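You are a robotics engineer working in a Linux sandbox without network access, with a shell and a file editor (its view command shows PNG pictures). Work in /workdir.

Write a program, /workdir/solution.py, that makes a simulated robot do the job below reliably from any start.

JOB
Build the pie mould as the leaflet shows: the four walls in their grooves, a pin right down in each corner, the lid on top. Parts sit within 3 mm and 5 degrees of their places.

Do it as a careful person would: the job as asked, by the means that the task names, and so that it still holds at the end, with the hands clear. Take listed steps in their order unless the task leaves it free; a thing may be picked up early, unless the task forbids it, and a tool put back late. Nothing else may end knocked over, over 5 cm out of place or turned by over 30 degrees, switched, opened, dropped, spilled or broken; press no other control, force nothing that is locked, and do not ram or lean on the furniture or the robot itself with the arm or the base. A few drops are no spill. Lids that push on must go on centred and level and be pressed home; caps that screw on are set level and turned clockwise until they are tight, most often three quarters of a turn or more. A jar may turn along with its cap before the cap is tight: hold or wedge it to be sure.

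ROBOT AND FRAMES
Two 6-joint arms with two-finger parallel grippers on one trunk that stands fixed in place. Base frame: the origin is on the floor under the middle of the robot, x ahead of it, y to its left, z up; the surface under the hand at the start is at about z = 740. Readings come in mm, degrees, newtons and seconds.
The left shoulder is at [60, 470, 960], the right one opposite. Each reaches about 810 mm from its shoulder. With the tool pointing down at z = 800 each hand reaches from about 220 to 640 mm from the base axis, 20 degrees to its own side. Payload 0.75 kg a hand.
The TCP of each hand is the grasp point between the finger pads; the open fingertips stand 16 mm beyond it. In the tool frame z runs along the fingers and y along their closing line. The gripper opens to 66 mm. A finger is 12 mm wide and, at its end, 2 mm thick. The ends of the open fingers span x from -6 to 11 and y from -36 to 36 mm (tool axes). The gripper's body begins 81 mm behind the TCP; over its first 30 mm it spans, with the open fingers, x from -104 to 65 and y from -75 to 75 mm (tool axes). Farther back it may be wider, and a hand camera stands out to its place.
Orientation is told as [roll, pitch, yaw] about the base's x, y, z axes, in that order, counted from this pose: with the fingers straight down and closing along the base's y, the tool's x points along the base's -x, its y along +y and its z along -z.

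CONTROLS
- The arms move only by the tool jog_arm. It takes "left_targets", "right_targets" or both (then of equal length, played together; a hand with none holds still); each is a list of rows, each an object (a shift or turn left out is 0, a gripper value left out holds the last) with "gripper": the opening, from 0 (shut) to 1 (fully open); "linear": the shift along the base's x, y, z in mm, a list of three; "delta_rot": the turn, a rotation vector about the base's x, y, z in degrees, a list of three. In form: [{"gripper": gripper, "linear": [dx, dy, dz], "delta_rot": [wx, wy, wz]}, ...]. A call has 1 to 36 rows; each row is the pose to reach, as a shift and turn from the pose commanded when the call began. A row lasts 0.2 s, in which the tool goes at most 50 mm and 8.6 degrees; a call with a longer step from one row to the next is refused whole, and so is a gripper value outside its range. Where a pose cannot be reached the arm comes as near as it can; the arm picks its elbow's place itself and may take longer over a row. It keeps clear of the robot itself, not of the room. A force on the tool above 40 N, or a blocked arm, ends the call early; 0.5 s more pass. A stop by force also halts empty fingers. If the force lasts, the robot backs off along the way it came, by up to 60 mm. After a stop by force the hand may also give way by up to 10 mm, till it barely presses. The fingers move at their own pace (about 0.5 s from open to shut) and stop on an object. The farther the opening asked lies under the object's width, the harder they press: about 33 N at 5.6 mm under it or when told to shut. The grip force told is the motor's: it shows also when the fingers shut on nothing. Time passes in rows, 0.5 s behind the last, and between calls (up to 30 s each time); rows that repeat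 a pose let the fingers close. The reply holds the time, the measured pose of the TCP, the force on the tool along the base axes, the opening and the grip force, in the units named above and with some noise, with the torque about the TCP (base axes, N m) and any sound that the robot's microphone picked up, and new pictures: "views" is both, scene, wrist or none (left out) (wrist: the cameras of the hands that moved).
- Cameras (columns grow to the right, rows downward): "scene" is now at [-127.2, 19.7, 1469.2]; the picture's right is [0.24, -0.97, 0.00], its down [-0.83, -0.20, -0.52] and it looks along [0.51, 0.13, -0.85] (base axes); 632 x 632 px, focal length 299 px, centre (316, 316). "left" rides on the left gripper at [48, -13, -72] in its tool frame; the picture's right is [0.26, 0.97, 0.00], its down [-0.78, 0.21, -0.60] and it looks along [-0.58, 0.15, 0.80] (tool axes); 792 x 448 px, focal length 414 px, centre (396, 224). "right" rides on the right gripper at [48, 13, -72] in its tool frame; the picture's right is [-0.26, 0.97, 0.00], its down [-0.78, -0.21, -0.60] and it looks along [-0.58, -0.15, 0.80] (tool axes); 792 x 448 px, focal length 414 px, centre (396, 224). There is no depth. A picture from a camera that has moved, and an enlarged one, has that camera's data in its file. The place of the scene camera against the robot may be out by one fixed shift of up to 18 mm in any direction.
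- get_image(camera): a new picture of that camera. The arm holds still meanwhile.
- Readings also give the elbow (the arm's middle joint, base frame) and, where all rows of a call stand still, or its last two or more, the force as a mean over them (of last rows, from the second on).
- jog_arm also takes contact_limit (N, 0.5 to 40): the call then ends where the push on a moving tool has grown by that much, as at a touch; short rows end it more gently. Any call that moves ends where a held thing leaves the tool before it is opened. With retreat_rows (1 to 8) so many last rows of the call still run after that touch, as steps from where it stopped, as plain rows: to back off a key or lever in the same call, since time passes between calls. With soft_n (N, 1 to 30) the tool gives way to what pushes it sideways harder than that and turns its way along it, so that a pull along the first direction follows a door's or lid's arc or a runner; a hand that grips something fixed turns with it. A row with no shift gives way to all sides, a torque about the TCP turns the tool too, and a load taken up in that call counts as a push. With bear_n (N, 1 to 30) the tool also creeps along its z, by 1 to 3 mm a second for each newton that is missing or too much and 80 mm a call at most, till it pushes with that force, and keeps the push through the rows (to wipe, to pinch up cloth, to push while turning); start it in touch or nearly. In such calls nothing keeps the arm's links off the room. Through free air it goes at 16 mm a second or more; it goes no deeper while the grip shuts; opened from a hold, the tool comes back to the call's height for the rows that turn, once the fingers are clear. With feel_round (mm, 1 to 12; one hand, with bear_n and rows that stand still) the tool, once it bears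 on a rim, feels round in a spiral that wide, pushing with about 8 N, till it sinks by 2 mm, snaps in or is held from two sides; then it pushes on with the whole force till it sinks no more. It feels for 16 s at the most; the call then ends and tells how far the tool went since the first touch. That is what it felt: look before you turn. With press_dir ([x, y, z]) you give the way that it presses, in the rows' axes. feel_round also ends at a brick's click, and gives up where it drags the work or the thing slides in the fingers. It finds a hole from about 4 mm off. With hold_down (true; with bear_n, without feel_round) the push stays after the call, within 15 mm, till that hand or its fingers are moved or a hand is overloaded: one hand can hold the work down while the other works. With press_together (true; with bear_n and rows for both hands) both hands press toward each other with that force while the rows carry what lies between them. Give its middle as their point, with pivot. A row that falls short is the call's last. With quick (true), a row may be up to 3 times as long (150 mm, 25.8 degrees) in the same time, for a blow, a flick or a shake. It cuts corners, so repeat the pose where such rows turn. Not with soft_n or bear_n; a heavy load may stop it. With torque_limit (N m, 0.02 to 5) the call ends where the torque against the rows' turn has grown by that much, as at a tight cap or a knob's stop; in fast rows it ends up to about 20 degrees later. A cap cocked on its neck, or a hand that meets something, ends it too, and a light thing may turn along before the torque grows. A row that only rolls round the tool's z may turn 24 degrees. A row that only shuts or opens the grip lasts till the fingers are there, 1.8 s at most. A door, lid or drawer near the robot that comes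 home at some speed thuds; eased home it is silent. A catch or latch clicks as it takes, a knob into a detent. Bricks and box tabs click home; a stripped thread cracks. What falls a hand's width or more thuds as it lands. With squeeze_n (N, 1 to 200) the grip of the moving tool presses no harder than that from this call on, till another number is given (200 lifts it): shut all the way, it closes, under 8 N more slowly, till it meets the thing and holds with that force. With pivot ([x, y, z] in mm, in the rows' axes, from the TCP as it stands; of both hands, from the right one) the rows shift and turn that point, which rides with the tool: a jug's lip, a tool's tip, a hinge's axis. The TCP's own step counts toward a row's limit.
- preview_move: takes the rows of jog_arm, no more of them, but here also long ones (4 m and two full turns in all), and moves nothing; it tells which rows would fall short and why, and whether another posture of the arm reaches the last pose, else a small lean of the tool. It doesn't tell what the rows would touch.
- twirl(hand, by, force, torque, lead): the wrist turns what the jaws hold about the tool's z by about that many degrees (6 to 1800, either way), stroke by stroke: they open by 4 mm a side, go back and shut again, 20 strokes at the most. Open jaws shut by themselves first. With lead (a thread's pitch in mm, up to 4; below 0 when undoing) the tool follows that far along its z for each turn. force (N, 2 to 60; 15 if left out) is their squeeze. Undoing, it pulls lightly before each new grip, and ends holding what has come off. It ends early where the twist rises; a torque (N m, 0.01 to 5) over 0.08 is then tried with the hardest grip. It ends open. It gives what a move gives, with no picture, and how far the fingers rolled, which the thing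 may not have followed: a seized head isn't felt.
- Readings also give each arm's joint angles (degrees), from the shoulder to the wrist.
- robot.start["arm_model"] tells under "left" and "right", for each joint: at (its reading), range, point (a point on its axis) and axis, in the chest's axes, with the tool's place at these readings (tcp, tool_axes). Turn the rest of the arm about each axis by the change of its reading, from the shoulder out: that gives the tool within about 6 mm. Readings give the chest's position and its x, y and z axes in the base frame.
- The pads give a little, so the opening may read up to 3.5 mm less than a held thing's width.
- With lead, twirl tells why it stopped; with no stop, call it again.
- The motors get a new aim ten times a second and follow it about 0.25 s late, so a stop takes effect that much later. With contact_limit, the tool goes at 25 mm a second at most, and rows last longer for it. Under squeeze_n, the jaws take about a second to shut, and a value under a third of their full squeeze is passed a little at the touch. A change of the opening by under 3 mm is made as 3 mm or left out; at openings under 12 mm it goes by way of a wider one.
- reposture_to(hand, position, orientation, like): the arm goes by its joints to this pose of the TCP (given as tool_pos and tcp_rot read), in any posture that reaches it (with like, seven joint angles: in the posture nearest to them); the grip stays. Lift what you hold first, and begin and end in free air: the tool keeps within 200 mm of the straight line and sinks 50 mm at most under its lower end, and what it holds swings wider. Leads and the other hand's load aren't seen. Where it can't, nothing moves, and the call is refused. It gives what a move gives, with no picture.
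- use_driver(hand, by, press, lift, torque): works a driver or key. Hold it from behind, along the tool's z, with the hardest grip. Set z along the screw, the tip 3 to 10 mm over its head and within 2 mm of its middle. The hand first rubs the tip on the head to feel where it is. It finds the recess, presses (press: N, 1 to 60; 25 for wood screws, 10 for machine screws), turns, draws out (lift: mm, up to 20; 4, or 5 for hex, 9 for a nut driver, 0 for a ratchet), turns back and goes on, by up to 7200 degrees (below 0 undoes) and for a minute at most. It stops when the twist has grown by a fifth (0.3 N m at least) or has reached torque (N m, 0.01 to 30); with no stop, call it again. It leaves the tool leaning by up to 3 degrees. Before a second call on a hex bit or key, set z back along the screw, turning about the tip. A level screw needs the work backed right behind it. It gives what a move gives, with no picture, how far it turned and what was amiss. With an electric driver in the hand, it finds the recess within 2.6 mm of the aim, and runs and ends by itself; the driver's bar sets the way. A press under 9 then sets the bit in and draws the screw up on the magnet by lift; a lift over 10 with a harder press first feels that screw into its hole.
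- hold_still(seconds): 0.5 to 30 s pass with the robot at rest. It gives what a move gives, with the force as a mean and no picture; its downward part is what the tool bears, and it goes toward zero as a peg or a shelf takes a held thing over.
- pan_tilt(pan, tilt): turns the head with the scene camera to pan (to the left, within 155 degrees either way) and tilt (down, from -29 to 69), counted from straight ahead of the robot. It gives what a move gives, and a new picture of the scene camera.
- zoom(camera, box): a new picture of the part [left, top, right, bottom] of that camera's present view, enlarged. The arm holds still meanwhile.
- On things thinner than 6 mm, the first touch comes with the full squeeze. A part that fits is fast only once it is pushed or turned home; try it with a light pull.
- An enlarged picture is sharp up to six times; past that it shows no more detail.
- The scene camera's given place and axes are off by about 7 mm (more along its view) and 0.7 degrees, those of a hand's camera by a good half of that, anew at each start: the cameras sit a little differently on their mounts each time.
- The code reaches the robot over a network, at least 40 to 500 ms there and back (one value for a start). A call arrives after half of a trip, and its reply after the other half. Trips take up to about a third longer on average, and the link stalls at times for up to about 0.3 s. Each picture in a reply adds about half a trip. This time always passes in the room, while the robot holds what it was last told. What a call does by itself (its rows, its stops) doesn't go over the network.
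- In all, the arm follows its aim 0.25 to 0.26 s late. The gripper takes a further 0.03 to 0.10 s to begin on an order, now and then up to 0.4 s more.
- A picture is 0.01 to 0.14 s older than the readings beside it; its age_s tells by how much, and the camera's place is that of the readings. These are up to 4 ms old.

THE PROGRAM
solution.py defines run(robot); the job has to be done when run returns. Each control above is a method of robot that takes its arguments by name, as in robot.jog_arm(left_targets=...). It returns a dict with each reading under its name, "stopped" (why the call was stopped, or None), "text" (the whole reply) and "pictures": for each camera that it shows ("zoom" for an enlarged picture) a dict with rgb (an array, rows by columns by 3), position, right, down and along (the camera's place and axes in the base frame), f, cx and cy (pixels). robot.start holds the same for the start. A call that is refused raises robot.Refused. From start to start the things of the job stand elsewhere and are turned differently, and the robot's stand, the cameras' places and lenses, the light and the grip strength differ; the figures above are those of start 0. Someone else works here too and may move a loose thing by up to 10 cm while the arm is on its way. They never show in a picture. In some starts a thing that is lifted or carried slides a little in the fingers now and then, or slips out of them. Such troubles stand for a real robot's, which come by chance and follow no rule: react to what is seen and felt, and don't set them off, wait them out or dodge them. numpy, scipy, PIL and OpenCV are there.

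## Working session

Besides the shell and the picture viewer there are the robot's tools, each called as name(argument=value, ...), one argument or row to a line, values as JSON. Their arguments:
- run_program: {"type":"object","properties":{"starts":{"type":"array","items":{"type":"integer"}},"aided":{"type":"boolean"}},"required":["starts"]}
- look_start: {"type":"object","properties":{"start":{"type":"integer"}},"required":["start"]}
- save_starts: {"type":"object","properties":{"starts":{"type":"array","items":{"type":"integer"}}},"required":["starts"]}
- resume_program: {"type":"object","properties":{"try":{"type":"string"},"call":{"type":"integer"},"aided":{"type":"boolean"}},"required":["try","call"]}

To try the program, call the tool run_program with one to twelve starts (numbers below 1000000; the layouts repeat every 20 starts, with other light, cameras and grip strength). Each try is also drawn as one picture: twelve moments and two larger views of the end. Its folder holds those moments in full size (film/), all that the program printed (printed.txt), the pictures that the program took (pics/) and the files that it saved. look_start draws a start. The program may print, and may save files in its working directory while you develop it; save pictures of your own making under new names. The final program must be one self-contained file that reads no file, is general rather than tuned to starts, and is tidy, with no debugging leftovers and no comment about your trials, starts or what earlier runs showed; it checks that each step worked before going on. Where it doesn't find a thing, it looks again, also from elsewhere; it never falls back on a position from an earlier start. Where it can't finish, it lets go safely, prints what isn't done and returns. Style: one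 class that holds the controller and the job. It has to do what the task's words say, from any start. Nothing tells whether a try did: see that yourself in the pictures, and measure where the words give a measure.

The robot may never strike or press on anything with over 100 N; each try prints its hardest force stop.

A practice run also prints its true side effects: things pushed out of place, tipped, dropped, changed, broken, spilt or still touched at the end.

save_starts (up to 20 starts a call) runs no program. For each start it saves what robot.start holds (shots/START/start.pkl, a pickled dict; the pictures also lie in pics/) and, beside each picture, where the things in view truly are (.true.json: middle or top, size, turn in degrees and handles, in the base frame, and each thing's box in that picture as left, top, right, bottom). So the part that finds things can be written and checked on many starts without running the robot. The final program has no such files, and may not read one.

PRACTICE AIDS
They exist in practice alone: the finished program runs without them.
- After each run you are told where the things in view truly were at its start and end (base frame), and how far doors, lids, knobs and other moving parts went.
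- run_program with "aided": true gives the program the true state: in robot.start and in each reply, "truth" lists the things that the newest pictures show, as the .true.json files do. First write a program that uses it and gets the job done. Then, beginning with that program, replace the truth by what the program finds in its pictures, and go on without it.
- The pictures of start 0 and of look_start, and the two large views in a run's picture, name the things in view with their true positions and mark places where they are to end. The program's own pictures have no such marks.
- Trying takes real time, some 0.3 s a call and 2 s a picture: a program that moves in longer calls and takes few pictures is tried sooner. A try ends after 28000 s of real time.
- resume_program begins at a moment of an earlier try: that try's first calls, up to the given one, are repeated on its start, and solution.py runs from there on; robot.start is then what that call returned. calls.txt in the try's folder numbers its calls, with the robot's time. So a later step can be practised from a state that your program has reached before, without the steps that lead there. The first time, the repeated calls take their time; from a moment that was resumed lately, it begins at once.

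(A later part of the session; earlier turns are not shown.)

```bash
cd /workdir; cat dev/src/c_move.py dev/src/d_job.py dev/src/z_run.py; cat dev/t_plan.py
```

```text
    # ------------------------------------------------------------ moving

    def take_command(self, hand):
        """Sets the arm's command, which the rows count from, to where the arm is."""
        aim = self.q[hand] - sag(hand, self.q[hand])
        T = pose((60, -470 * HANDS[hand], 960)) @ links(hand, aim)[-1]
        angles = Rotation.from_matrix((T @ TOOL_DOWN)[:3, :3]).as_euler('xyz', degrees=True)
        self.read(self.robot.reposture_to(hand=hand, position=T[:3, 3].tolist(),
                                          orientation=angles.tolist(),
                                          like=np.insert(aim, 2, 0).tolist()))
        self.aim[hand] = aim

    def send(self, hand, aims, gap=None):
        """Plays joint commands, one a row."""
        steps, last = [], self.aim[hand]
        for aim in aims:
            count = 1 + int(self.distance(hand, last, aim) / 43)
            steps += list(np.linspace(last, aim, count + 1)[1:])
            last = aim
        for chunk in np.array_split(steps, 1 + (len(steps) - 1) // 36):
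            origin = links(hand, self.aim[hand])[-1]
            rows = [{'linear': (T[:3, 3] - origin[:3, 3]).tolist(),
                     'delta_rot': turn_of(T @ inv(origin)).tolist(),
                     **({} if gap is None else {'gripper': gap / OPEN})}
                    for T in (links(hand, aim)[-1] for aim in chunk)]
            reply = self.robot.jog_arm(**{hand + '_targets': rows})
            self.aim[hand] = chunk[-1]
            self.read(reply)
            if reply['stopped']:
                self.take_command(hand)
                raise RuntimeError(f'the {hand} arm was stopped: {reply["stopped"]}')

    @staticmethod
    def distance(hand, q_from, q_to):
        """The length of a step in mm, with a degree of turn counted as several."""
        step = inv(links(hand, q_from)[-1]) @ links(hand, q_to)[-1]
        return max(norm(step[:3, 3]), 5.2 * norm(turn_of(step)), 4 * np.abs(q_to - q_from).max())

    def drive(self, hand, path, free=True):
        """Follows joint readings, one a row, leading each joint by its friction; then rests.

        How far a move through free air falls short or long corrects those leads.
        """
        lead, aims = self.lead[hand], []
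        for last, q in zip([self.q[hand], *path], path):
            push = np.clip((q - last) / 0.01, -1, 1)
            rest = q - sag(hand, q) + lead.mean(0)
            aims.append(rest + push * (lead[1] - lead[0]) / 2)
        self.send(hand, aims + [aims[-1]] * 2 + [rest])
        if free:
            miss = np.clip(path[-1] - self.q[hand], -0.5, 0.5)
            lead += miss * (0.4 * np.abs(push) + 0.15 * np.outer((-1, 1), push))

    def rest(self, hand, gap=None, rows=1):
        """Takes the load off the joints where they are, and moves the fingers if asked."""
        self.send(hand, [self.q[hand] - sag(hand, self.q[hand]) + self.lead[hand].mean(0)] * rows, gap)

    def grip(self, hand, gap):
        if abs(gap - self.gap[hand]) > 1.5:
            self.rest(hand, gap, rows=5)

    def slide(self, hand, T, speed=5.0, free=True):
        """Moves the tool in a straight line, at so many mm a row and slower at the end."""
        start = self.frame(hand)
        length = max(norm(T[:3, 3] - start[:3, 3]), 3 * norm(turn_of(inv(start) @ T)), 1e-3)
        left = [length]
        while left[-1] > 0:
            left.append(max(0, left[-1] - min(speed, 0.7 + 0.3 * left[-1])))
        path = [self.solve(hand, blend(start, T, 1 - rest / length)) for rest in left[1:]]
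        if any((q < LOWEST - 4).any() or (q > HIGHEST + 4).any() for q in path):
            raise RuntimeError(f'the {hand} arm does not reach')
        self.drive(hand, path, free)

    def settle(self, hand, T, point=PAD, tolerance=0.6):
        """Brings a point that rides with the tool to where it is with the tool at T."""
        for _ in range(4):
            if norm(carry(self.frame(hand), point) - carry(T, point)) < tolerance:
                return
            self.slide(hand, T)

    def obstacles(self, hand, without=None, other_arm=True):
        things = [(ROOM, STILL), (KIT, STILL)]
        things += [(self.shape(part), self.frame(part)) for part in PARTS
                   if part != without and self.holder(part) != hand]
        things += [(COLUMN, self.frame(side + ' base')) for side in HANDS]
        return things + (self.arm_bodies(OTHER[hand]) if other_arm else [])

    def room(self, hand, q, obstacles):
        """The clearance of the arm, and of what it holds, at these joint readings."""
        bodies = self.arm_bodies(hand, q)[:3]
        to_there = bodies[0][1] @ inv(self.frame(hand))
        bodies += [(self.shape(part), to_there @ self.frame(part))
                   for part in PARTS if self.holder(part) == hand]
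        return min(clearance(*body, *thing) for body in bodies for thing in obstacles)

    def route(self, hand, goal):
        """Joint readings, one a row, along a clear way to the goal; slow where it is tight."""
        obstacles, ends = self.obstacles(hand), (self.q[hand], goal)
        places = [self.tool_at(hand, q) for q in ends]
        rooms = [self.room(hand, q, obstacles) for q in ends]

        def via(end, up=0, back=0, swing=0):
            q = self.solve(hand, raised(places[end], up) @ pose((0, 0, -back))) if up or back else ends[end]
            return q - (0, swing / 11, 0, 0, 0, 0)

        @functools.lru_cache(None)
        def leg(first, second, margin):
            a, b = via(*first), via(*second)
            if any(any(stop[1:]) and strain(q) == np.inf for stop, q in ((first, a), (second, b))):
                return None
            coarse = np.linspace(a, b, 6)
            length = sum(self.distance(hand, *pair) for pair in zip(coarse, coarse[1:]))
            path = np.linspace(a, b, 2 + int(length / 14))
            speeds = np.zeros(len(path))
            for i in self.random.permutation(len(path)):
                room, at = self.room(hand, path[i], obstacles), self.tool_at(hand, path[i])[:3, 3]
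                if room < min(margin, *(0.7 * near - 1 + margin / 70 * max(0, norm(at - place[:3, 3]) - 35)
                                        for near, place in zip(rooms, places))):
                    return None
                speeds[i] = np.clip(0.7 * room, 6, 36)
            return path, speeds

        for margin in (22, 10):
            for out, home in sorted(itertools.product(DETOURS, DETOURS), key=np.sum):
                stops = [(0, 0, 0, 0), (0, *out), (1, *home), (1, 0, 0, 0)]
                legs = [(*pair, margin) for pair in zip(stops, stops[1:]) if pair[0] != pair[1]]
                if all(leg(*piece) for piece in sorted(legs, key=lambda piece: piece[1][0] - piece[0][0])):
                    return [q for piece in legs for q in self.paced(hand, *leg(*piece))]
        raise RuntimeError(f'the {hand} arm has no clear way')

    def paced(self, hand, path, speeds):
        """The path in steps of about those speeds, with a gentle start and end."""
        along = np.cumsum([0] + [self.distance(hand, a, b) for a, b in zip(path, path[1:])])
        marks = [0]
        while len(marks) < 2 or marks[-1] < along[-1]:
            done = marks[-1]
            marks.append(done + min(np.interp(done, along, speeds), 8 + 0.7 * done,
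                                    2 + 0.5 * (along[-1] - done)))
        return np.transpose([np.interp(marks[1:], along, column) for column in np.transpose(path)])

    def travel(self, hand, T):
        goal = self.solve(hand, T)
        if strain(goal) == np.inf:
            raise RuntimeError(f'the {hand} arm does not reach')
        self.drive(hand, self.route(hand, goal))

    def calibrate(self, hand):
        """Learns the errors of the hand's camera mount and joints from its own pictures."""
        self.grip(hand, OPEN)
        side, block = HANDS[hand], self.block[hand]
        for distance in (340, 280, 240, 240, 220, 220):
            here, options = self.q[hand], []
            for target, heading, tilt in itertools.product(
                    ((-90, -200 * side, 20), (-10, 0, 10), (-70, 170 * side, 20)),
                    range(0, 360, 30), (-55, -30, -5, 15)):
                T = viewpoint(hand, target, distance, heading, tilt)
                self.q[hand] = self.solve(hand, T)
                J = self.motion(hand + ' joints', self.x)
                J = np.r_[J[:3] + np.cross(J[3:].T, T[:3, 3]).T, J[3:] / RAD] / DRIFT[:, None]
                gain = np.linalg.slogdet(np.eye(6) + J @ self.P @ J.T)[1]
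                options.append((strain(self.q[hand]) / 3 - gain + norm(self.q[hand] - here) / 200, T))
            self.q[hand] = here
            obstacles = self.obstacles(hand)
            _, choice = cheapest(options, lambda T: np.where(
                self.room(hand, self.solve(hand, T), obstacles) > distance / 5, 0, np.inf))
            self.travel(hand, choice[0])
            view = self.take(hand)
            self.fit([view], [hand], need=1.2, most=1500)
            self.fit([view], ['kit', *PARTS])

    # ------------------------------------------------------------ planning

    def effort(self, hand, *tools):
        """The cost of the postures for these tool poses, of which the first counts most."""
        costs = [strain(self.solve(hand, T)) for T in tools]
        return (costs[0] + max(costs)) / 2

    def crowding(self, hand, T, gap, obstacles):
        """The cost of how near the hand is to things with the tool at T."""
        fingers, *rest = [min(clearance(*body, *thing) for thing in obstacles)
                          for body in self.arm_bodies(hand, self.solve(hand, T), gap)[:3]]
        return np.inf if fingers < 0 or min(rest) < 2 else 1 / (fingers + 1) + 20 / min(rest)

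    def seatings(self, hand, part, grasp, seat):
        """Ways (cost, pose of the part, last pose of the tool) to set a part on its seat.

        A long wall beyond the reach of an upright grip goes in leaning toward the arm and is
        pushed upright between the loosened fingers.
        """
        kind = PARTS[part][0]
        toward = np.sign(carry(inv(seat), self.frame(hand + ' base')[:3, 3])[0])
        for lean in (0, 6, 9, 12, 15, 18) if kind == 'long' else (0,):
            goal, last = seat @ spin(1, toward * lean), seat @ grasp
            cost = self.effort(hand, goal @ grasp, raised(goal @ grasp, RISE[kind] + 20, 18 * outward(part)))
            if lean and cost < np.inf:
                pad = carry(grasp, PAD)
                last = seat @ pose(pad - (2 * toward, 0, 0), (0, toward * (lean + 7), 0)) @ pose(-pad) @ grasp
                cost += 3 + lean / 3 + self.effort(hand, last) / 2
            if cost < np.inf:
                yield cost, goal, last

    def plan(self, part):
        """The legs that bring a part to its seat: one hand's, or two in relay by a station."""
        kind, _, seat = PARTS[part]
        at, all_grasps = self.frame(part), grasps(kind)
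        things = {hand: self.obstacles(hand, part, other_arm=False) for hand in HANDS}

        def crowding(hand, grasp, where):
            return self.crowding(hand, where @ grasp.T, grasp.width + 20,
                                 things[hand] + [(MODELS[kind], where)])

        starts, ends = [], {}
        for hand, grasp in itertools.product(HANDS, all_grasps):
            cost = grasp.cost + self.effort(hand, at @ grasp.T, raised(at @ grasp.T, 50))
            if cost < np.inf:
                starts.append((cost, hand, grasp.index))
            if grasp.width == 3 or kind != 'short':
                for cost, goal, _ in self.seatings(hand, part, grasp.T, seat):
                    ends.setdefault((hand, grasp.family), []).append((cost, hand, grasp, goal))

        @functools.lru_cache(None)
        def start_crowding(hand, index):
            return crowding(hand, all_grasps[index], at)

        @functools.lru_cache(None)
        def finish(hand, family):
            """The cost of the best way to the seat with such a grasp, and the tool's pose there."""
            cost, best = cheapest(ends.get((hand, family), []), crowding)
            return cost, best and best[2] @ best[1].T

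        cost, direct = cheapest(starts, lambda hand, index: finish(hand, all_grasps[index].family)[0]
                                + start_crowding(hand, index))
        if cost < 18:
            hand, grasp = direct[0], all_grasps[direct[1]]
            return [Record(hand=hand, grasp=grasp, tools=[at @ grasp.T, finish(hand, grasp.family)[1]])]
        stations = self.stations(part)

        @functools.lru_cache(None)
        def efforts(hand, index):
            T = all_grasps[index].T
            return np.array([cost + self.effort(hand, where @ T) / 2 for cost, where in stations])

        def meeting(giver, first, taker, second):
            cost = 0
            if kind != 'lid':
                a, b = all_grasps[first], all_grasps[second]
                apart = min(clearance(mine, a.T, theirs, b.T)
                            for mine in (finger_model(a.width), palm_model(giver))
                            for theirs in (finger_model(b.width), palm_model(taker)))
                if apart < 7:
                    return np.inf
                cost = 30 / apart
            return cost + (efforts(giver, first) + efforts(taker, second)).min()

        givers = sorted((cost + start_crowding(*start), *start) for cost, *start in starts)[:250]
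        takers = [(grasp.cost + finish(hand, grasp.family)[0], hand, grasp.index)
                  for hand, grasp in itertools.product(HANDS, all_grasps)]
        pairs = [(a + b, giver, first, taker, second) for a, giver, first in givers
                 for b, taker, second in takers if a + b < min(cost, 40) and (kind == 'lid' or giver != taker
                     and norm(all_grasps[first].back - all_grasps[second].back) > 130)]
        _, relay = cheapest(pairs, meeting, patience=300)
        if relay:
            giver, first, taker, second = relay
            station = stations[(efforts(giver, first) + efforts(taker, second)).argmin()][1]
            a, b = all_grasps[first], all_grasps[second]
            return [Record(hand=giver, grasp=a, tools=[at @ a.T, station @ a.T], station=station),
                    Record(hand=taker, grasp=b, tools=[station @ b.T, finish(taker, b.family)[1]])]
        if direct:
            hand, grasp = direct[0], all_grasps[direct[1]]
            return [Record(hand=hand, grasp=grasp, tools=[at @ grasp.T, finish(hand, grasp.family)[1]])]
        raise LookupError(f'no hand can bring the {part} to its place')

    def stations(self, part):
        """Poses (cost, pose) at which a part can change hands: the lid on the board, others aloft."""
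        kind = PARTS[part][0]
        if kind == 'lid':
            things = self.obstacles('left', part, other_arm=False)[1:]
            places = [pose((x, y, 0), (0, 0, turn)) for x in range(-150, 80, 20)
                      for y in range(-260, 261, 40) for turn in range(0, 360, 30)]
            return [(0, T) for T in places if np.all(np.abs(carry(T, MODELS[kind].corners)[:, :2] + (31, 0)) < (175, 350))
                    and min(clearance(MODELS[kind], raised(T, 1), *thing) for thing in things) > 0.9
                    and min(clearance(LID_MARGIN, T, *thing) for thing in things) > 0]
        middle = (self.frame('left base') + self.frame('right base'))[:3, 3] / 2
        return [(abs(aside) / 100, pose((middle[0] + ahead, middle[1] + aside, 130), (0, 0, turn)))
                for ahead in (230, 300, 370) for aside in (-60, 0, 60) for turn in range(0, 360, 30)]

    def watch(self, hand, part=None, tools=()):
        """Parks a hand where its camera sees the mould, clear of the other at these tool poses."""
        worker = OTHER[hand]
        postures = [self.solve(worker, raised(T, height)) for T in tools for height in (0, 70)]
        busy = [body for q in postures for body in self.arm_bodies(worker, q)]
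        target = np.array([0, 0, 50.0])
        options = []
        for distance, aside, tilt in itertools.product((300, 370, 440, 520), range(-60, 61, 15), (0, 10, 20)):
            T = viewpoint(hand, target, distance, 90 * HANDS[hand] + aside, tilt)
            q = self.solve(hand, T)
            options.append((strain(q) / 2 + distance / 100 + (aside / 35) ** 2 + abs(tilt - 15) / 15
                            + min(1, norm(q - self.q[hand]) / 10), T))
        things = self.obstacles(hand, other_arm=False)

        def surcharge(T):
            q = self.solve(hand, T)
            room = min(self.room(hand, q, things), 2 * self.room(hand, q, self.arm_bodies(worker)))
            apart = self.room(hand, q, busy) if busy else 200
            if room < 30 or apart < 35:
                return np.inf
            cost = 150 / apart
            if part:
                kind, _, seat = PARTS[part]
                foot = carry(raised(seat, RISE[kind]), MODELS[kind].corners[MODELS[kind].corners[:, 2] < 20])
                eye = (T @ MOUNTS[hand])[:3, 3]
                cost += 4 * np.any([hidden(shape, carry(inv(at), eye), carry(inv(at), foot))
                                    for shape, at in busy[-8:-4]], 0).mean()
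            return cost

        _, choice = cheapest(options, surcharge)
        if not choice:
            raise RuntimeError(f'the {hand} hand finds no place to watch from')
        if norm(self.solve(hand, choice[0]) - self.q[hand]) > 4:
            self.travel(hand, choice[0])
        self.grip(hand, OPEN)

    # ------------------------------------------------------------ the job

    def pick(self, hand, part, grasp):
        """Takes a part, from above where it rests or along the fingers from the other hand."""
        kind, giver = PARTS[part][0], self.holder(part)

        def tool(back):
            T = self.frame(part) @ grasp.T
            return T @ pose((0, 0, -back)) if giver else raised(T, back)

        self.grip(hand, OPEN)
        self.travel(hand, tool(45))
        planned = self.frame(part)
        self.locate(part)
        if np.abs(carry(planned, MODELS[kind].corners) - carry(self.frame(part), MODELS[kind].corners)).max() > 12:
            raise RuntimeError(f'the {part} has moved')
        self.grip(hand, grasp.width + 20)
        self.slide(hand, tool(25), 8)
        self.slide(hand, tool(0))
        self.settle(hand, tool(0), tolerance=1)
        self.grip(hand, 0)
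        if self.gap[hand] < grasp.width - 8:
            raise RuntimeError(f'the fingers missed the {part}')
        centred = inv(self.frame(hand)) @ self.frame(part)
        centred[1, 3] -= (centred @ np.append(carry(grasp.T, PAD), 1))[1]
        self.attach(part, hand, (1, 0.4, 1, 2, 1, 1), self.frame(hand) @ centred)
        if giver:
            self.grip(giver, self.gap[giver] + 20)
            self.slide(giver, self.frame(giver) @ pose((0, 0, -50)), 10)
        else:
            self.slide(hand, raised(self.frame(hand), 45 if kind == 'pin' else 30), 7, free=False)

    def locate(self, part):
        """Finds where a part is now, in the fingers or at rest."""
        views = self.look(part)
        self.doubt(part, (3, 0.3, 3, 1, 3, 0.5) if self.holder(part) else (1, 1, 0.5, 1, 1, 1))
        if not self.fit(views, [part]):
            raise RuntimeError(f'the {part} is not where it was')

    def insert(self, part):
        """Lines a held part up over its seat, lowers it, and lets go."""
        hand, (kind, _, seat) = self.holder(part), PARTS[part]
        things = self.obstacles(hand, part, other_arm=False)
        grasp = inv(self.frame(part)) @ self.frame(hand)
        turns = range(0, 360, 15 if kind == 'pin' else 180)
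        _, choice = cheapest([way for turn in turns for way in self.seatings(hand, part, grasp, seat @ spin(2, turn))],
                          lambda goal, _: self.crowding(hand, raised(goal, 3) @ grasp, self.gap[hand] + 12, things))
        if not choice:
            raise RuntimeError(f'the {part} cannot be set in with this grip')
        goal, last = choice

        def tool(height, aside=0):
            return raised(goal, height, aside * outward(part)) @ inv(self.frame(part)) @ self.frame(hand)

        def foot():
            return (inv(self.frame(hand)) @ self.frame(part))[:3, 3]

        self.watch(OTHER[hand], part, [tool(0)])
        self.travel(hand, tool(RISE[kind] + 20, 18))
        self.locate(part)
        if outward(part):
            self.slide(hand, tool(RISE[kind] + 10, 10))
            self.settle(hand, tool(RISE[kind] + 10, 10), foot())
        for _ in range(3):
            self.slide(hand, tool(RISE[kind] + 8))
            self.settle(hand, tool(RISE[kind] + 8), foot())
            self.locate(part)
            if norm((self.frame(part) - goal)[:2, 3]) < 1:
                break
        self.slide(hand, tool(RISE[kind] - 6), 2, free=False)
        self.slide(hand, tool(-2), 3, free=False)
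        self.rest(hand)
        self.attach(part, 'kit', (1, 1, 1, 2, 2, 1))
        self.grip(hand, self.gap[hand] + 12)
        if norm(turn_of(inv(goal) @ seat)[:2]) > 1:
            self.slide(hand, last, 1.5, free=False)
            self.attach(part, 'kit', (1, 1, 2, 1, 3, 1), seat)
        self.slide(hand, raised(self.frame(hand), 35), 6)

    def fetch(self, part):
        """Gets a part into the hand that can set it in."""
        first, *second = self.plan(part)
        self.watch(OTHER[first.hand], None if second else part, first.tools)
        self.pick(first.hand, part, first.grasp)
        if second and part != 'lid':
            self.travel(first.hand, first.station @ inv(self.frame(part)) @ self.frame(first.hand))
            self.locate(part)
            self.pick(second[0].hand, part, second[0].grasp)
        elif second:
            raise NotImplementedError

    def build(self):
        self.find_kit()
        for hand in HANDS:
            self.take_command(hand)
        for hand in HANDS:
            self.watch(OTHER[hand])
            self.calibrate(hand)
        for part in PARTS:
            self.fetch(part)
            self.insert(part)
            self.locate(part)


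def run(robot):
    MouldBuilder(robot).build()
import pickle,time,sys,json,traceback
exec(compile(''.join(open('/workdir/dev/src/'+f).read() for f in ('a_geo.py','b_est.py','c_move.py','d_job.py')),'/tmp/all.py','exec'))
open('/tmp/all.py','w').write(''.join(open('/workdir/dev/src/'+f).read() for f in ('a_geo.py','b_est.py','c_move.py','d_job.py')))
np.set_printoptions(suppress=True,linewidth=200,precision=1)
BASE={0:(410,130),1:(460,-20),2:(560,30),3:(560,130),4:(460,30),6:(510,130),7:(460,130),8:(410,80),9:(610,30),10:(510,-70),11:(510,30),12:(560,-20),16:(510,-20),17:(610,130)}
def desc(G):
    z=G[:3,2]; return f"s{carry(G,PAD)[1]:.0f},z{carry(G,PAD)[2]:.0f} t{np.degrees(np.arccos(-z[2])):.0f}{'^' if G[2,0]>0.01 else 'v'}{'+' if z[1]>0 else '-'}"
class Fake(MouldBuilder):
    rows=0
    def find_kit(s): s.tree['stand']=('kit',STILL,pose((-s.base[0],-s.base[1],-752))); s.doubt('stand',[5,5,3,.1,.1,.5],0)
    def take_command(s,h): pass
    def take(s,*a): pass
    def fit(s,*a,**k): return True
    def look(s,p): return []
    def calibrate(s,h):
        if s.cal: super().calibrate(h)
    def send(s,h,aims,gap=None):
        if gap is not None: s.gap[h]=gap if gap else s.w
    def drive(s,h,path,free=True): s.q[h]=np.array(path[-1]); s.rows+=len(path)
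    def plan(s,part):
        t=time.time(); L=super().plan(part)
        s.out.append(part+': '+' > '.join(f"{l.hand[0].upper()} {desc(l.grasp.T)} e{min(s.solve(l.hand,T)[2] for T in l.tools):.0f}"+(f" lean{np.degrees(np.arcsin(abs(l.tools[1][2,1]))):.0f}" if abs(l.tools[1][2,1])>.02 else '') for l in L)+(f' ({time.time()-t:.0f}s)' if time.time()-t>5 else '')); return L
    def pick(s,h,p,g): s.w=g.width; super().pick(h,p,g)
    def insert(s,part):
        super().insert(part); s.attach(part,'kit',[1]*6,PARTS[part][2])
if __name__=='__main__':
  for st in map(int,sys.argv[1:]) if len(sys.argv)>1 else BASE:
    d=pickle.load(open(f'/workdir/shots/{st}/start.pkl','rb')); b=Fake(Record(start=d)); b.base=BASE[st]; b.out=[]; b.cal=False; t=time.time()
    try: b.build()
    except Exception as e: b.out.append('FAIL '+repr(e)+' '+' '.join(f'{f.name}:{f.lineno}' for f in traceback.extract_tb(e.__traceback__)[1:] if 'all' in f.filename))
    print(st,BASE[st],f'rows {b.rows} time {time.time()-t:.0f}','\n   '+' | '.join(b.out),flush=True)
```

```bash
cd /workdir; python3 -c "
import json
d=json.load(open('shots/4/pics/000_scene.true.json'))
print(json.dumps(d)[:2500])
"; ls shots/4 shots/4/pics; cat dev/vis0.py; cat dev/mont.py; cat dev/t_fing.py; head -c 1500 runs/007_start4/calls.txt; ls runs/007_start4
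```

```text
{"time_s": 0.0, "things": [{"name": "long mould wall", "centre": [295.0, 265.0, 788.0], "size": [191.0, 11.0, 72.0], "yaw": -90.0, "tilt": 0, "foot_top_z": [752.0, 824.0], "box": [196, 293, 272, 316]}, {"name": "short mould wall", "centre": [415.0, 325.0, 788.0], "size": [91.0, 11.0, 72.0], "yaw": -90.0, "tilt": 0, "foot_top_z": [752.0, 824.0], "box": [201, 254, 238, 275]}, {"name": "long mould wall", "centre": [355.0, 265.0, 788.0], "size": [191.0, 11.0, 72.0], "yaw": -90.0, "tilt": 0, "foot_top_z": [752.0, 824.0], "box": [203, 273, 276, 297]}, {"name": "short mould wall", "centre": [415.0, 203.0, 788.0], "size": [91.0, 11.0, 72.0], "yaw": -90.0, "tilt": 0, "foot_top_z": [752.0, 824.0], "box": [247, 257, 282, 278]}, {"name": "corner pin", "centre": [294.0, -140.0, 792.0], "size": [13.0, 13.0, 80.0], "yaw": -90.0, "tilt": 1, "foot_top_z": [752.0, 832.0], "box": [394, 306, 401, 319]}, {"name": "corner pin", "centre": [294.0, -185.0, 792.0], "size": [13.0, 13.0, 80.0], "yaw": -90.0, "tilt": 1, "foot_top_z": [752.0, 832.0], "box": [412, 308, 421, 321]}, {"name": "corner pin", "centre": [294.0, -231.0, 792.0], "size": [13.0, 13.0, 80.0], "yaw": -90.0, "tilt": 1, "foot_top_z": [752.0, 832.0], "box": [431, 309, 441, 323]}, {"name": "corner pin", "centre": [294.0, -275.0, 792.0], "size": [13.0, 13.0, 80.0], "yaw": -90.0, "tilt": 1, "foot_top_z": [752.0, 832.0], "box": [449, 311, 461, 324]}, {"name": "wooden mould lid", "centre": [390.0, -205.0, 773.0], "size": [186.0, 86.0, 42.0], "yaw": -90.0, "tilt": 0, "foot_top_z": [752.0, 794.0], "box": [381, 278, 454, 310]}, {"name": "mould board", "centre": [430.0, 30.0, 761.0], "size": [690.0, 340.0, 42.0], "yaw": -90.0, "tilt": 0, "foot_top_z": [740.0, 782.0], "box": [192, 227, 463, 345]}, {"name": "mould base", "centre":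 [460.0, 30.0, 759.0], "size": [208.0, 108.0, 14.0], "yaw": -90.0, "tilt": 0, "foot_top_z": [752.0, 766.0], "box": [291, 252, 367, 287]}]}
shots/4:
pics
start.pkl

shots/4/pics:
000_left.json
000_left.png
000_left.true.json
000_right.json
000_right.png
000_right.true.json
000_scene.json
000_scene.png
000_scene.true.json
# offline toolkit for measuring the geometry
import numpy as np, cv2, json, glob
from PIL import Image
from scipy.spatial import ConvexHull
from scipy.spatial.transform import Rotation as Rot
def T_(R=None,t=(0,0,0)):
    T=np.eye(4); T[:3,:3]=np.eye(3) if R is None else R; T[:3,3]=t; return T
def ex(d): return T_(Rot.from_rotvec(d[3:],degrees=True).as_matrix(),d[:3])
def lg(T): return np.r_[T[:3,3],Rot.from_matrix(T[:3,:3]).as_rotvec(degrees=True)]
def ap(T,P): return P@T[:3,:3].T+T[:3,3]
inv=np.linalg.inv
class Shape:
    def __init__(s,solid=True): s.segs=[]; s.tubes=[]; s.solids=[]; s.solid=solid
    def line(s,*P): s.segs+= [(a,b) for a,b in zip(P,P[1:])]
    def loop(s,P): s.line(*P,P[0])
    def hull(s,P,sh=0.15):
        if not s.solid: return
        P=np.array(P,float); E=np.unique(ConvexHull(P).equations.round(6),axis=0); E[:,3]+=sh
        s.solids.append(E)
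    def prism(s,P,v):
        P=np.array(P,float); Q=P+v; s.loop(list(P)); s.loop(list(Q))
        for a,b in zip(P,Q): s.line(a,b)
        s.hull(np.r_[P,Q])
    def box(s,x0,x1,y0,y1,z0,z1): s.prism([(x0,y0,z0),(x1,y0,z0),(x1,y1,z0),(x0,y1,z0)],(0,0,z1-z0))
    def circle(s,x,y,z,r,n=20):
        a=np.arange(n)*2*np.pi/n; return np.c_[x+r*np.cos(a),y+r*np.sin(a),np.full(n,z)]
    def ring(s,x,y,z,r): s.loop(list(s.circle(x,y,z,r*1.008)))
    def tube(s,x,y,r,z0,z1,top=True,bot=True):
        s.tubes.append((x,y,r,z0,z1))
        if bot: s.ring(x,y,z0,r)
        if top: s.ring(x,y,z1,r)
        s.hull(np.r_[s.circle(x,y,z0,r,12),s.circle(x,y,z1,r,12)])
    def outline(s,c):
        out=[np.array(s.segs,float).reshape(-1,2,3)]
        for x,y,r,z0,z1 in s.tubes:
            d=c[:2]-(x,y); a=np.arctan2(d[1],d[0]); b=np.arccos(min(1,r/np.hypot(*d)))
            for e in (a-b,a+b):
                p=(x+r*np.cos(e),y+r*np.sin(e)); out.append([[(*p,z0),(*p,z1)]])
        return np.concatenate(out)
G0=dict(bx=54,by=104,bz=3.5,gap=2.,rt=5.,rm=3.5,rh1=10.,rh=14.,ll=75.,sl=25.,sg=96.,st=99.,sm=97.5,sw=5.,sh1=10.,sh=14.,gx=40.,gy=90.,
 bdx0=-200,bdx1=140,bdy=345,bdz=-12,pbx=12.,pby=85.,pbz=30.,pbcx=-165.,pbcy=-237.5,rky=20.,rkz=14.,rk0=2.,rk1=7.,
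 wt=1.5,wl=83.5,ws=33.5,wh=72.,kr=5.5,kz0=35.5,kz1=36.5,kh=2.5,kc=4.3,kd=2.,wch=2.,
 pr=2.,hr=6.5,hz=64.,hz1=79.5,lx=43.,ly=93.,lcx=27.,lcy=77.,lz0=8.,lz1=16.,nr=7.,nz=26.,br=13.,bz1=41.)
def shapes(G,solid=True):
    g=type('g',(),G); S={}
    s=S['kit']=Shape(solid)
    s.loop([(-g.bx,-g.by,g.bz),(g.bx,-g.by,g.bz),(g.bx,g.by,g.bz),(-g.bx,g.by,g.bz)]); s.hull([(a*g.bx,b*g.by,z) for a in(-1,1) for b in(-1,1) for z in (0,g.bz)])
    prof=[(g.gap,4),(g.rt,4),(g.rt,g.rh),(g.rm,g.rh),(g.gap,g.rh1)]
    for a in(-1,1):
        for b in(-1,1):
            s.prism([(a*g.gx+b*u,-g.ll,z) for u,z in prof],(0,2*g.ll,0))
            s.prism([(-g.sl,a*g.gy+b*u,z) for u,z in prof],(2*g.sl,0,0))
            s.prism([(a*g.gx-g.sw,b*u,z) for u,z in [(g.sg,4),(g.st,4),(g.st,g.sh),(g.sm,g.sh),(g.sg,g.sh1)]],(2*g.sw,0,0))
    s.box(g.bdx0,g.bdx1,-g.bdy,g.bdy,g.bdz,0)
    s.box(g.pbcx-g.pbx,g.pbcx+g.pbx,g.pbcy-g.pby,g.pbcy+g.pby,0,g.pbz)
    for x,y in RACKS:
        for b in (-1,1): s.box(x+b*g.rk0,x+b*g.rk1,y-g.rky,y+g.rky,0,g.rkz)
    for name,half,k,z0,z1 in (('long',g.wl,90,0,g.kz0),('short',g.ws,40,g.kz1,g.wh)):
        s=S[name]=Shape(solid)
        c=g.wch if name=='long' else 0.01
        s.prism([(-g.wt,y,z) for y,z in [(-half,0),(half,0),(half,g.wh-c),(half-c,g.wh),(-half+c,g.wh),(-half,g.wh-c)]],(2*g.wt,0,0))
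        for b in(-1,1):
            s.tube(0,b*k,g.kr,z0,z1); s.ring(0,b*k,z1,g.kc)
    s=S['pin']=Shape(solid); s.tube(0,0,g.pr,0,g.hz,False,False); s.tube(0,0,g.hr,g.hz,g.hz1)
    s=S['lid']=Shape(solid)
    o=[(g.lx,g.lcy),(g.lcx,g.ly),(-g.lcx,g.ly),(-g.lx,g.lcy)]; o+=[(-a,-b) for a,b in o]
    s.prism([(a,b,g.lz0) for a,b in o],(0,0,g.lz1-g.lz0))
    s.tube(0,0,g.nr,g.lz1,g.nz,False); s.tube(0,0,g.br,g.nz,g.bz1)
    return S
RACKS=[(-165,235),(-105,235),(-45,295),(-45,173)]
def home():
    B=[('kit',np.eye(4))]
    for i,(x,y) in enumerate(RACKS): B.append(('long' if i<2 else 'short',T_(t=(x,y,0))))
    for i in range(4): B.append(('pin',T_(t=(-165.5,-170-45*i,0))))
    B.append(('lid',T_(t=(-70,-235,0))))
    return B
class View:
    def __init__(s,path,origin):
        j=json.load(open(path.replace('.png','.json'))); s.path=path
        s.rgb=np.array(Image.open(path).convert('RGB')); s.H,s.W=s.rgb.shape[:2]
        R=np.c_[j['right'],j['down'],j['along']]; u,_,v=np.linalg.svd(R)
        s.T0=T_(u@v,np.array(j['position'])-origin); s.T=s.T0.copy()
        s.f,s.cx,s.cy=j['f'],j['cx'],j['cy']
        im=np.sqrt(s.rgb.astype(np.float32)+12)*2
        im=cv2.GaussianBlur(im,(0,0),0.8)
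        s.gx=cv2.Scharr(im,-1,1,0)/32; s.gy=cv2.Scharr(im,-1,0,1)/32
        s.mask=None
    def proj(s,P,T=None):
        Q=ap(inv(s.T if T is None else T),P); return np.c_[s.cx+s.f*Q[:,0]/Q[:,2],s.cy+s.f*Q[:,1]/Q[:,2]]
def hidden(c,P,solids):
    h=np.zeros(len(P),bool); D=P-c
    for E in solids:
        num=-(E[:,:3]@c+E[:,3]); den=D@E[:,:3].T
        with np.errstate(all='ignore'): t=num/den
        a=np.where(den<0,t,0).max(1); b=np.where(den>0,t,1).min(1)
        h|=a<b
    return h
def samples(v,S,B,step=5,margin=0):
    c=v.T[:3,3]; out=[]
    for k,(n,T) in enumerate(B):
        seg=S[n].outline(ap(inv(T),c[None])[0]); Q=ap(inv(v.T)@T,seg)
        N=np.array([(v.f,0,v.cx+margin),(-v.f,0,v.W-v.cx+margin),(0,v.f,v.cy+margin),(0,-v.f,v.H-v.cy+margin)])
        a=Q[:,0]@N.T; b=Q[:,1]@N.T
        with np.errstate(all='ignore'): t=a/(a-b)
        t0=np.where(a<0,np.where(b<0,2,t),0).max(1); t1=np.where(b<0,t,1).min(1)
        i=np.nonzero(t1>t0)[0]
        A=Q[i,0]+t0[i,None]*(Q[i,1]-Q[i,0]); Bq=Q[i,0]+t1[i,None]*(Q[i,1]-Q[i,0])
        L=v.f*np.linalg.norm(A[:,:2]/A[:,2:]-Bq[:,:2]/Bq[:,2:],axis=1)
        m=np.floor(L/step+(i*0.618)%1).astype(int)
        idx=np.repeat(i,m); fr=np.concatenate([(np.arange(q)+.5)/q for q in m]+[[]])
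        fr=t0[idx]+fr*(t1-t0)[idx]
        P=ap(T,seg[idx,0]+fr[:,None]*(seg[idx,1]-seg[idx,0])); d=(seg[idx,1]-seg[idx,0])@T[:3,:3].T
        out.append((np.full(len(idx),k),idx,fr,P,d/np.linalg.norm(d,axis=1)[:,None]))
    k,idx,fr,P,d=[np.concatenate(x) for x in zip(*out)]
    h=np.zeros(len(P),bool)
    for n,T in B:
        Ti=inv(T); h|=hidden(ap(Ti,c[None])[0],ap(Ti,P),S[n].solids)
    uv=v.proj(P)
    if v.mask is not None: h|=v.mask[np.clip(uv[:,1].astype(int),0,v.H-1),np.clip(uv[:,0].astype(int),0,v.W-1)]>0
    k,idx,fr,P,d,uv=[x[~h] for x in (k,idx,fr,P,d,uv)]
    t=v.proj(P+0.05*d)-uv; t/=np.linalg.norm(t,axis=1)[:,None]
    return dict(k=k,idx=idx,fr=fr,P=P,uv=uv,n=np.c_[-t[:,1],t[:,0]])
def profile(v,uv,n,R):
    s=np.arange(-R,R+1); t=np.c_[n[:,1],-n[:,0]]; gn=0; gt=0
    for o in (-1.5,0,1.5):
        m=((uv+o*t-.5)[:,None]+s[None,:,None]*n[:,None]).astype(np.float32)
        gx=cv2.remap(v.gx,m,None,cv2.INTER_LINEAR); gy=cv2.remap(v.gy,m,None,cv2.INTER_LINEAR)
        gn=gn+gx*n[:,0,None,None]+gy*n[:,1,None,None]; gt=gt+gx*t[:,0,None,None]+gy*t[:,1,None,None]
    return np.linalg.norm(gn,axis=2)/3,np.linalg.norm(gt,axis=2)/3
def cands(v,uv,n,R):
    g,gt=profile(v,uv,n,R)
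    a,b,c=g[:,:-2],g[:,1:-1],g[:,2:]
    pk=(b>a)&(b>=c); e=np.maximum(b-2*gt[:,1:-1],0)
    w=np.where(pk,e*e/(e*e+0.5**2),0)
    pos=np.arange(-R+1,R)+np.where(pk,0.5*(a-c)/np.minimum(a-2*b+c,-1e-6),0)
    return pos,w
def jcam(v,P,n):
    Q=ap(inv(v.T),P); z=Q[:,2]
    gq=np.c_[n[:,0]/z,n[:,1]/z,-(n[:,0]*Q[:,0]+n[:,1]*Q[:,1])/z**2]*v.f
    return -np.c_[gq,np.cross(Q,gq)*np.pi/180],gq@v.T[:3,:3].T
def assign(pos,w,pred,sig):
    d=pos-pred[:,None]; p=w*np.exp(-d*d/(2*sig*sig)); sp=p.sum(1)
    return (p*pos).sum(1)/(sp+1e-9),sp/(sp+0.15),np.log1p(sp/0.15)
def refine(v,S,B,sigs=(4,3,2,1.5,1.2,1,1),prior=(15,15,15,4,4,4)):
    for rep in range(2):
        m=samples(v,S,B)
        if len(m['P'])<10: return 0,0
        pos,w=cands(v,m['uv'],m['n'],14); J,_=jcam(v,m['P'],m['n']); x=np.zeros(6); Pi=np.diag(1/np.array(prior,float)**2)
        for sg in (sigs if rep==0 else (1.5,1,1)):
            for it in range(3):
                z,c,sc=assign(pos,w,J@x,sg); W=c/(sg*sg*4)
                x=np.linalg.solve(J.T@(J*W[:,None])+Pi,J.T@(W*z))
        v.T=v.T@ex(x)
    return sc.mean(),len(sc)
def omaps(v,down,blur):
    out=[]
    for k in range(12):
        a=k*np.pi/12; gn=np.linalg.norm(v.gx*np.cos(a)+v.gy*np.sin(a),axis=2); gt=np.linalg.norm(-v.gx*np.sin(a)+v.gy*np.cos(a),axis=2)
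        e=np.maximum(gn-2*gt,0); e=(e*e/(e*e+.7**2)).astype(np.float32)
        e=cv2.GaussianBlur(e,(0,0),blur)-0.7*cv2.GaussianBlur(e,(0,0),blur*5)
        out.append(cv2.resize(e,(v.W//down,v.H//down),interpolation=cv2.INTER_AREA))
    return np.array(out)
def search(v,S,B,R=60,down=2,rolls=np.arange(-6,6.1,1.5),dz=(-12,-6,0,6,12),top=8):
    M=np.pad(omaps(v,down,1.5),((0,0),(200,200),(200,200))); r=R//down
    win=np.lib.stride_tricks.sliding_window_view(M,(2*r+1,2*r+1),axis=(1,2))
    m=samples(v,S,B,step=7,margin=20); T0=v.T.copy(); hyp=[]
    o=np.round(np.arctan2(m['n'][:,1],m['n'][:,0])/np.pi*12).astype(int)%12
    for ro in rolls:
        for z in dz:
            T=T0@ex([0,0,z,0,0,ro]); uv=np.clip((v.proj(m['P'],T)/down).astype(int),-100,[v.W//down+90,v.H//down+90])+200-r
            sc=win[o,uv[:,1],uv[:,0]].sum(0); i,j=np.unravel_index(sc.argmax(),sc.shape)
            hyp.append((sc.max(),T@ex([0,0,0,np.degrees((i-r)*down/v.f),-np.degrees((j-r)*down/v.f),0])))
    hyp.sort(key=lambda h:-h[0]); res=[]
    for _,T in hyp[:top]:
        v.T=T; s,n=refine(v,S,B); res.append((s*n**.5,s,n,v.T))
    b=max(res,key=lambda r:r[0]); v.T=b[3]; return b[1:3]
def overlay(v,S,B,scale=1):
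    im=cv2.resize(v.rgb,None,fx=scale,fy=scale,interpolation=cv2.INTER_CUBIC); m=samples(v,S,B,step=4)
    for u in m['uv']*scale-.5: cv2.circle(im,(int(u[0]*16),int(u[1]*16)),10,(0,255,255),-1,cv2.LINE_AA,4)
    cv2.putText(im,v.path.split('/')[-1],(3,12),0,.45,(255,0,255))
    return im
def sheet(ims,cols,out='/tmp/m.png',scale=1):
    h=max(i.shape[0] for i in ims); w=max(i.shape[1] for i in ims); W=np.zeros((h*((len(ims)+cols-1)//cols),w*cols,3),np.uint8)
    for k,i in enumerate(ims): W[k//cols*h:k//cols*h+i.shape[0],k%cols*w:k%cols*w+i.shape[1]]=i
    if scale!=1: W=cv2.resize(W,None,fx=scale,fy=scale,interpolation=cv2.INTER_AREA)
    Image.fromarray(W).save(out)
import sys,glob
from PIL import Image, ImageDraw
def mont(fs,cols,out='/tmp/m.png',scale=1.0):
    ims=[Image.open(f).convert('RGB') for f in fs]
    w=max(i.width for i in ims); h=max(i.height for i in ims)
    W=Image.new('RGB',(w*cols,h*((len(ims)+cols-1)//cols)))
    for i,(im,f) in enumerate(zip(ims,fs)):
        ImageDraw.Draw(im).text((3,3),f.split('/')[-1],fill=(255,0,255))
        W.paste(im,((i%cols)*w,(i//cols)*h))
    if scale!=1: W=W.resize((int(W.width*scale),int(W.height*scale)),Image.LANCZOS)
    W.save(out)
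if __name__=='__main__':
    run=glob.glob(f'/workdir/runs/{int(sys.argv[1]):03d}_*')[0]
    cols=int(sys.argv[2]); scale=float(sys.argv[3])
    al=sorted(f for f in glob.glob(f'{run}/pics/*.png') if '/000_' not in f)
    mont([al[int(a)] for a in sys.argv[4:]],cols,scale=scale)
import pickle,time,sys
src=''.join(open('/workdir/dev/src/'+f).read() for f in ('a_geo.py','b_est.py','c_move.py'))
exec(src)
from vis0 import sheet
np.set_printoptions(suppress=True,linewidth=200,precision=2)
def overlay(b,view,rgb,names):
    im=rgb.copy(); s=b.samples(view,names,b.x,step=3)
    for u in s.spots-.5: cv2.circle(im,(int(u[0]*16),int(u[1]*16)),8,(0,255,255),-1,cv2.LINE_AA,4)
    return im
class B(MouldBuilder):
    def refine(s,*a):
        r=super().refine(*a); s.res.append((round(r.merit),round(r.quality,2),r.count)); return r
if __name__=='__main__':
  ims=[]
  for st in range(20):
    d=pickle.load(open(f'/workdir/shots/{st}/start.pkl','rb'))
    b=B(Record(start=d))
    pic=d['pictures']['scene']; u,_,v=np.linalg.svd(np.c_[pic['right'],pic['down'],pic['along']]); g=pose(pic['position']); g[:3,:3]=u@v; b.tree['scene camera']=('stand',g,STILL)
    b.res=[]; t=time.time(); ok=b.fit([b.lenses['scene']],['kit',*PARTS],need=.7,most=2500); print(st,'scene',ok,inv(b.frame('stand'))[:3,3],turn_of(b.frame('stand')),b.res,round(time.time()-t,1))
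    for h in HANDS:
        b.res=[]; t=time.time(); ok=b.fit([b.lenses[h]],[h],need=1.2,most=1500); print('   ',h,ok,b.x[b.block[h+' camera']],b.res,round(time.time()-t,1))
1 2.9 s jog_arm
2 5.4 s jog_arm
3 7.2 s jog_arm
4 7.4 s get_image
5 9.4 s jog_arm
6 9.6 s get_image
7 11.7 s jog_arm
8 11.9 s get_image
9 13.9 s jog_arm
10 14.1 s get_image
11 16.3 s jog_arm
12 16.6 s get_image
13 18.6 s jog_arm
14 18.8 s get_image
15 21.0 s jog_arm
16 22.6 s jog_arm
17 22.8 s get_image
18 24.9 s jog_arm
19 25.1 s get_image
20 27.1 s jog_arm
21 27.3 s get_image
22 29.3 s jog_arm
23 29.5 s get_image
24 31.5 s jog_arm
25 31.7 s get_image
26 33.5 s jog_arm
27 33.7 s get_image
28 35.9 s jog_arm
29 39.0 s jog_arm
30 42.5 s jog_arm
31 42.7 s get_image
32 43.0 s get_image
33 45.6 s jog_arm
34 45.8 s get_image
35 46.1 s get_image
36 49.6 s jog_arm
37 49.8 s get_image
38 50.2 s get_image
calls.txt
film
film.png
pics
printed.txt
solution.py
```

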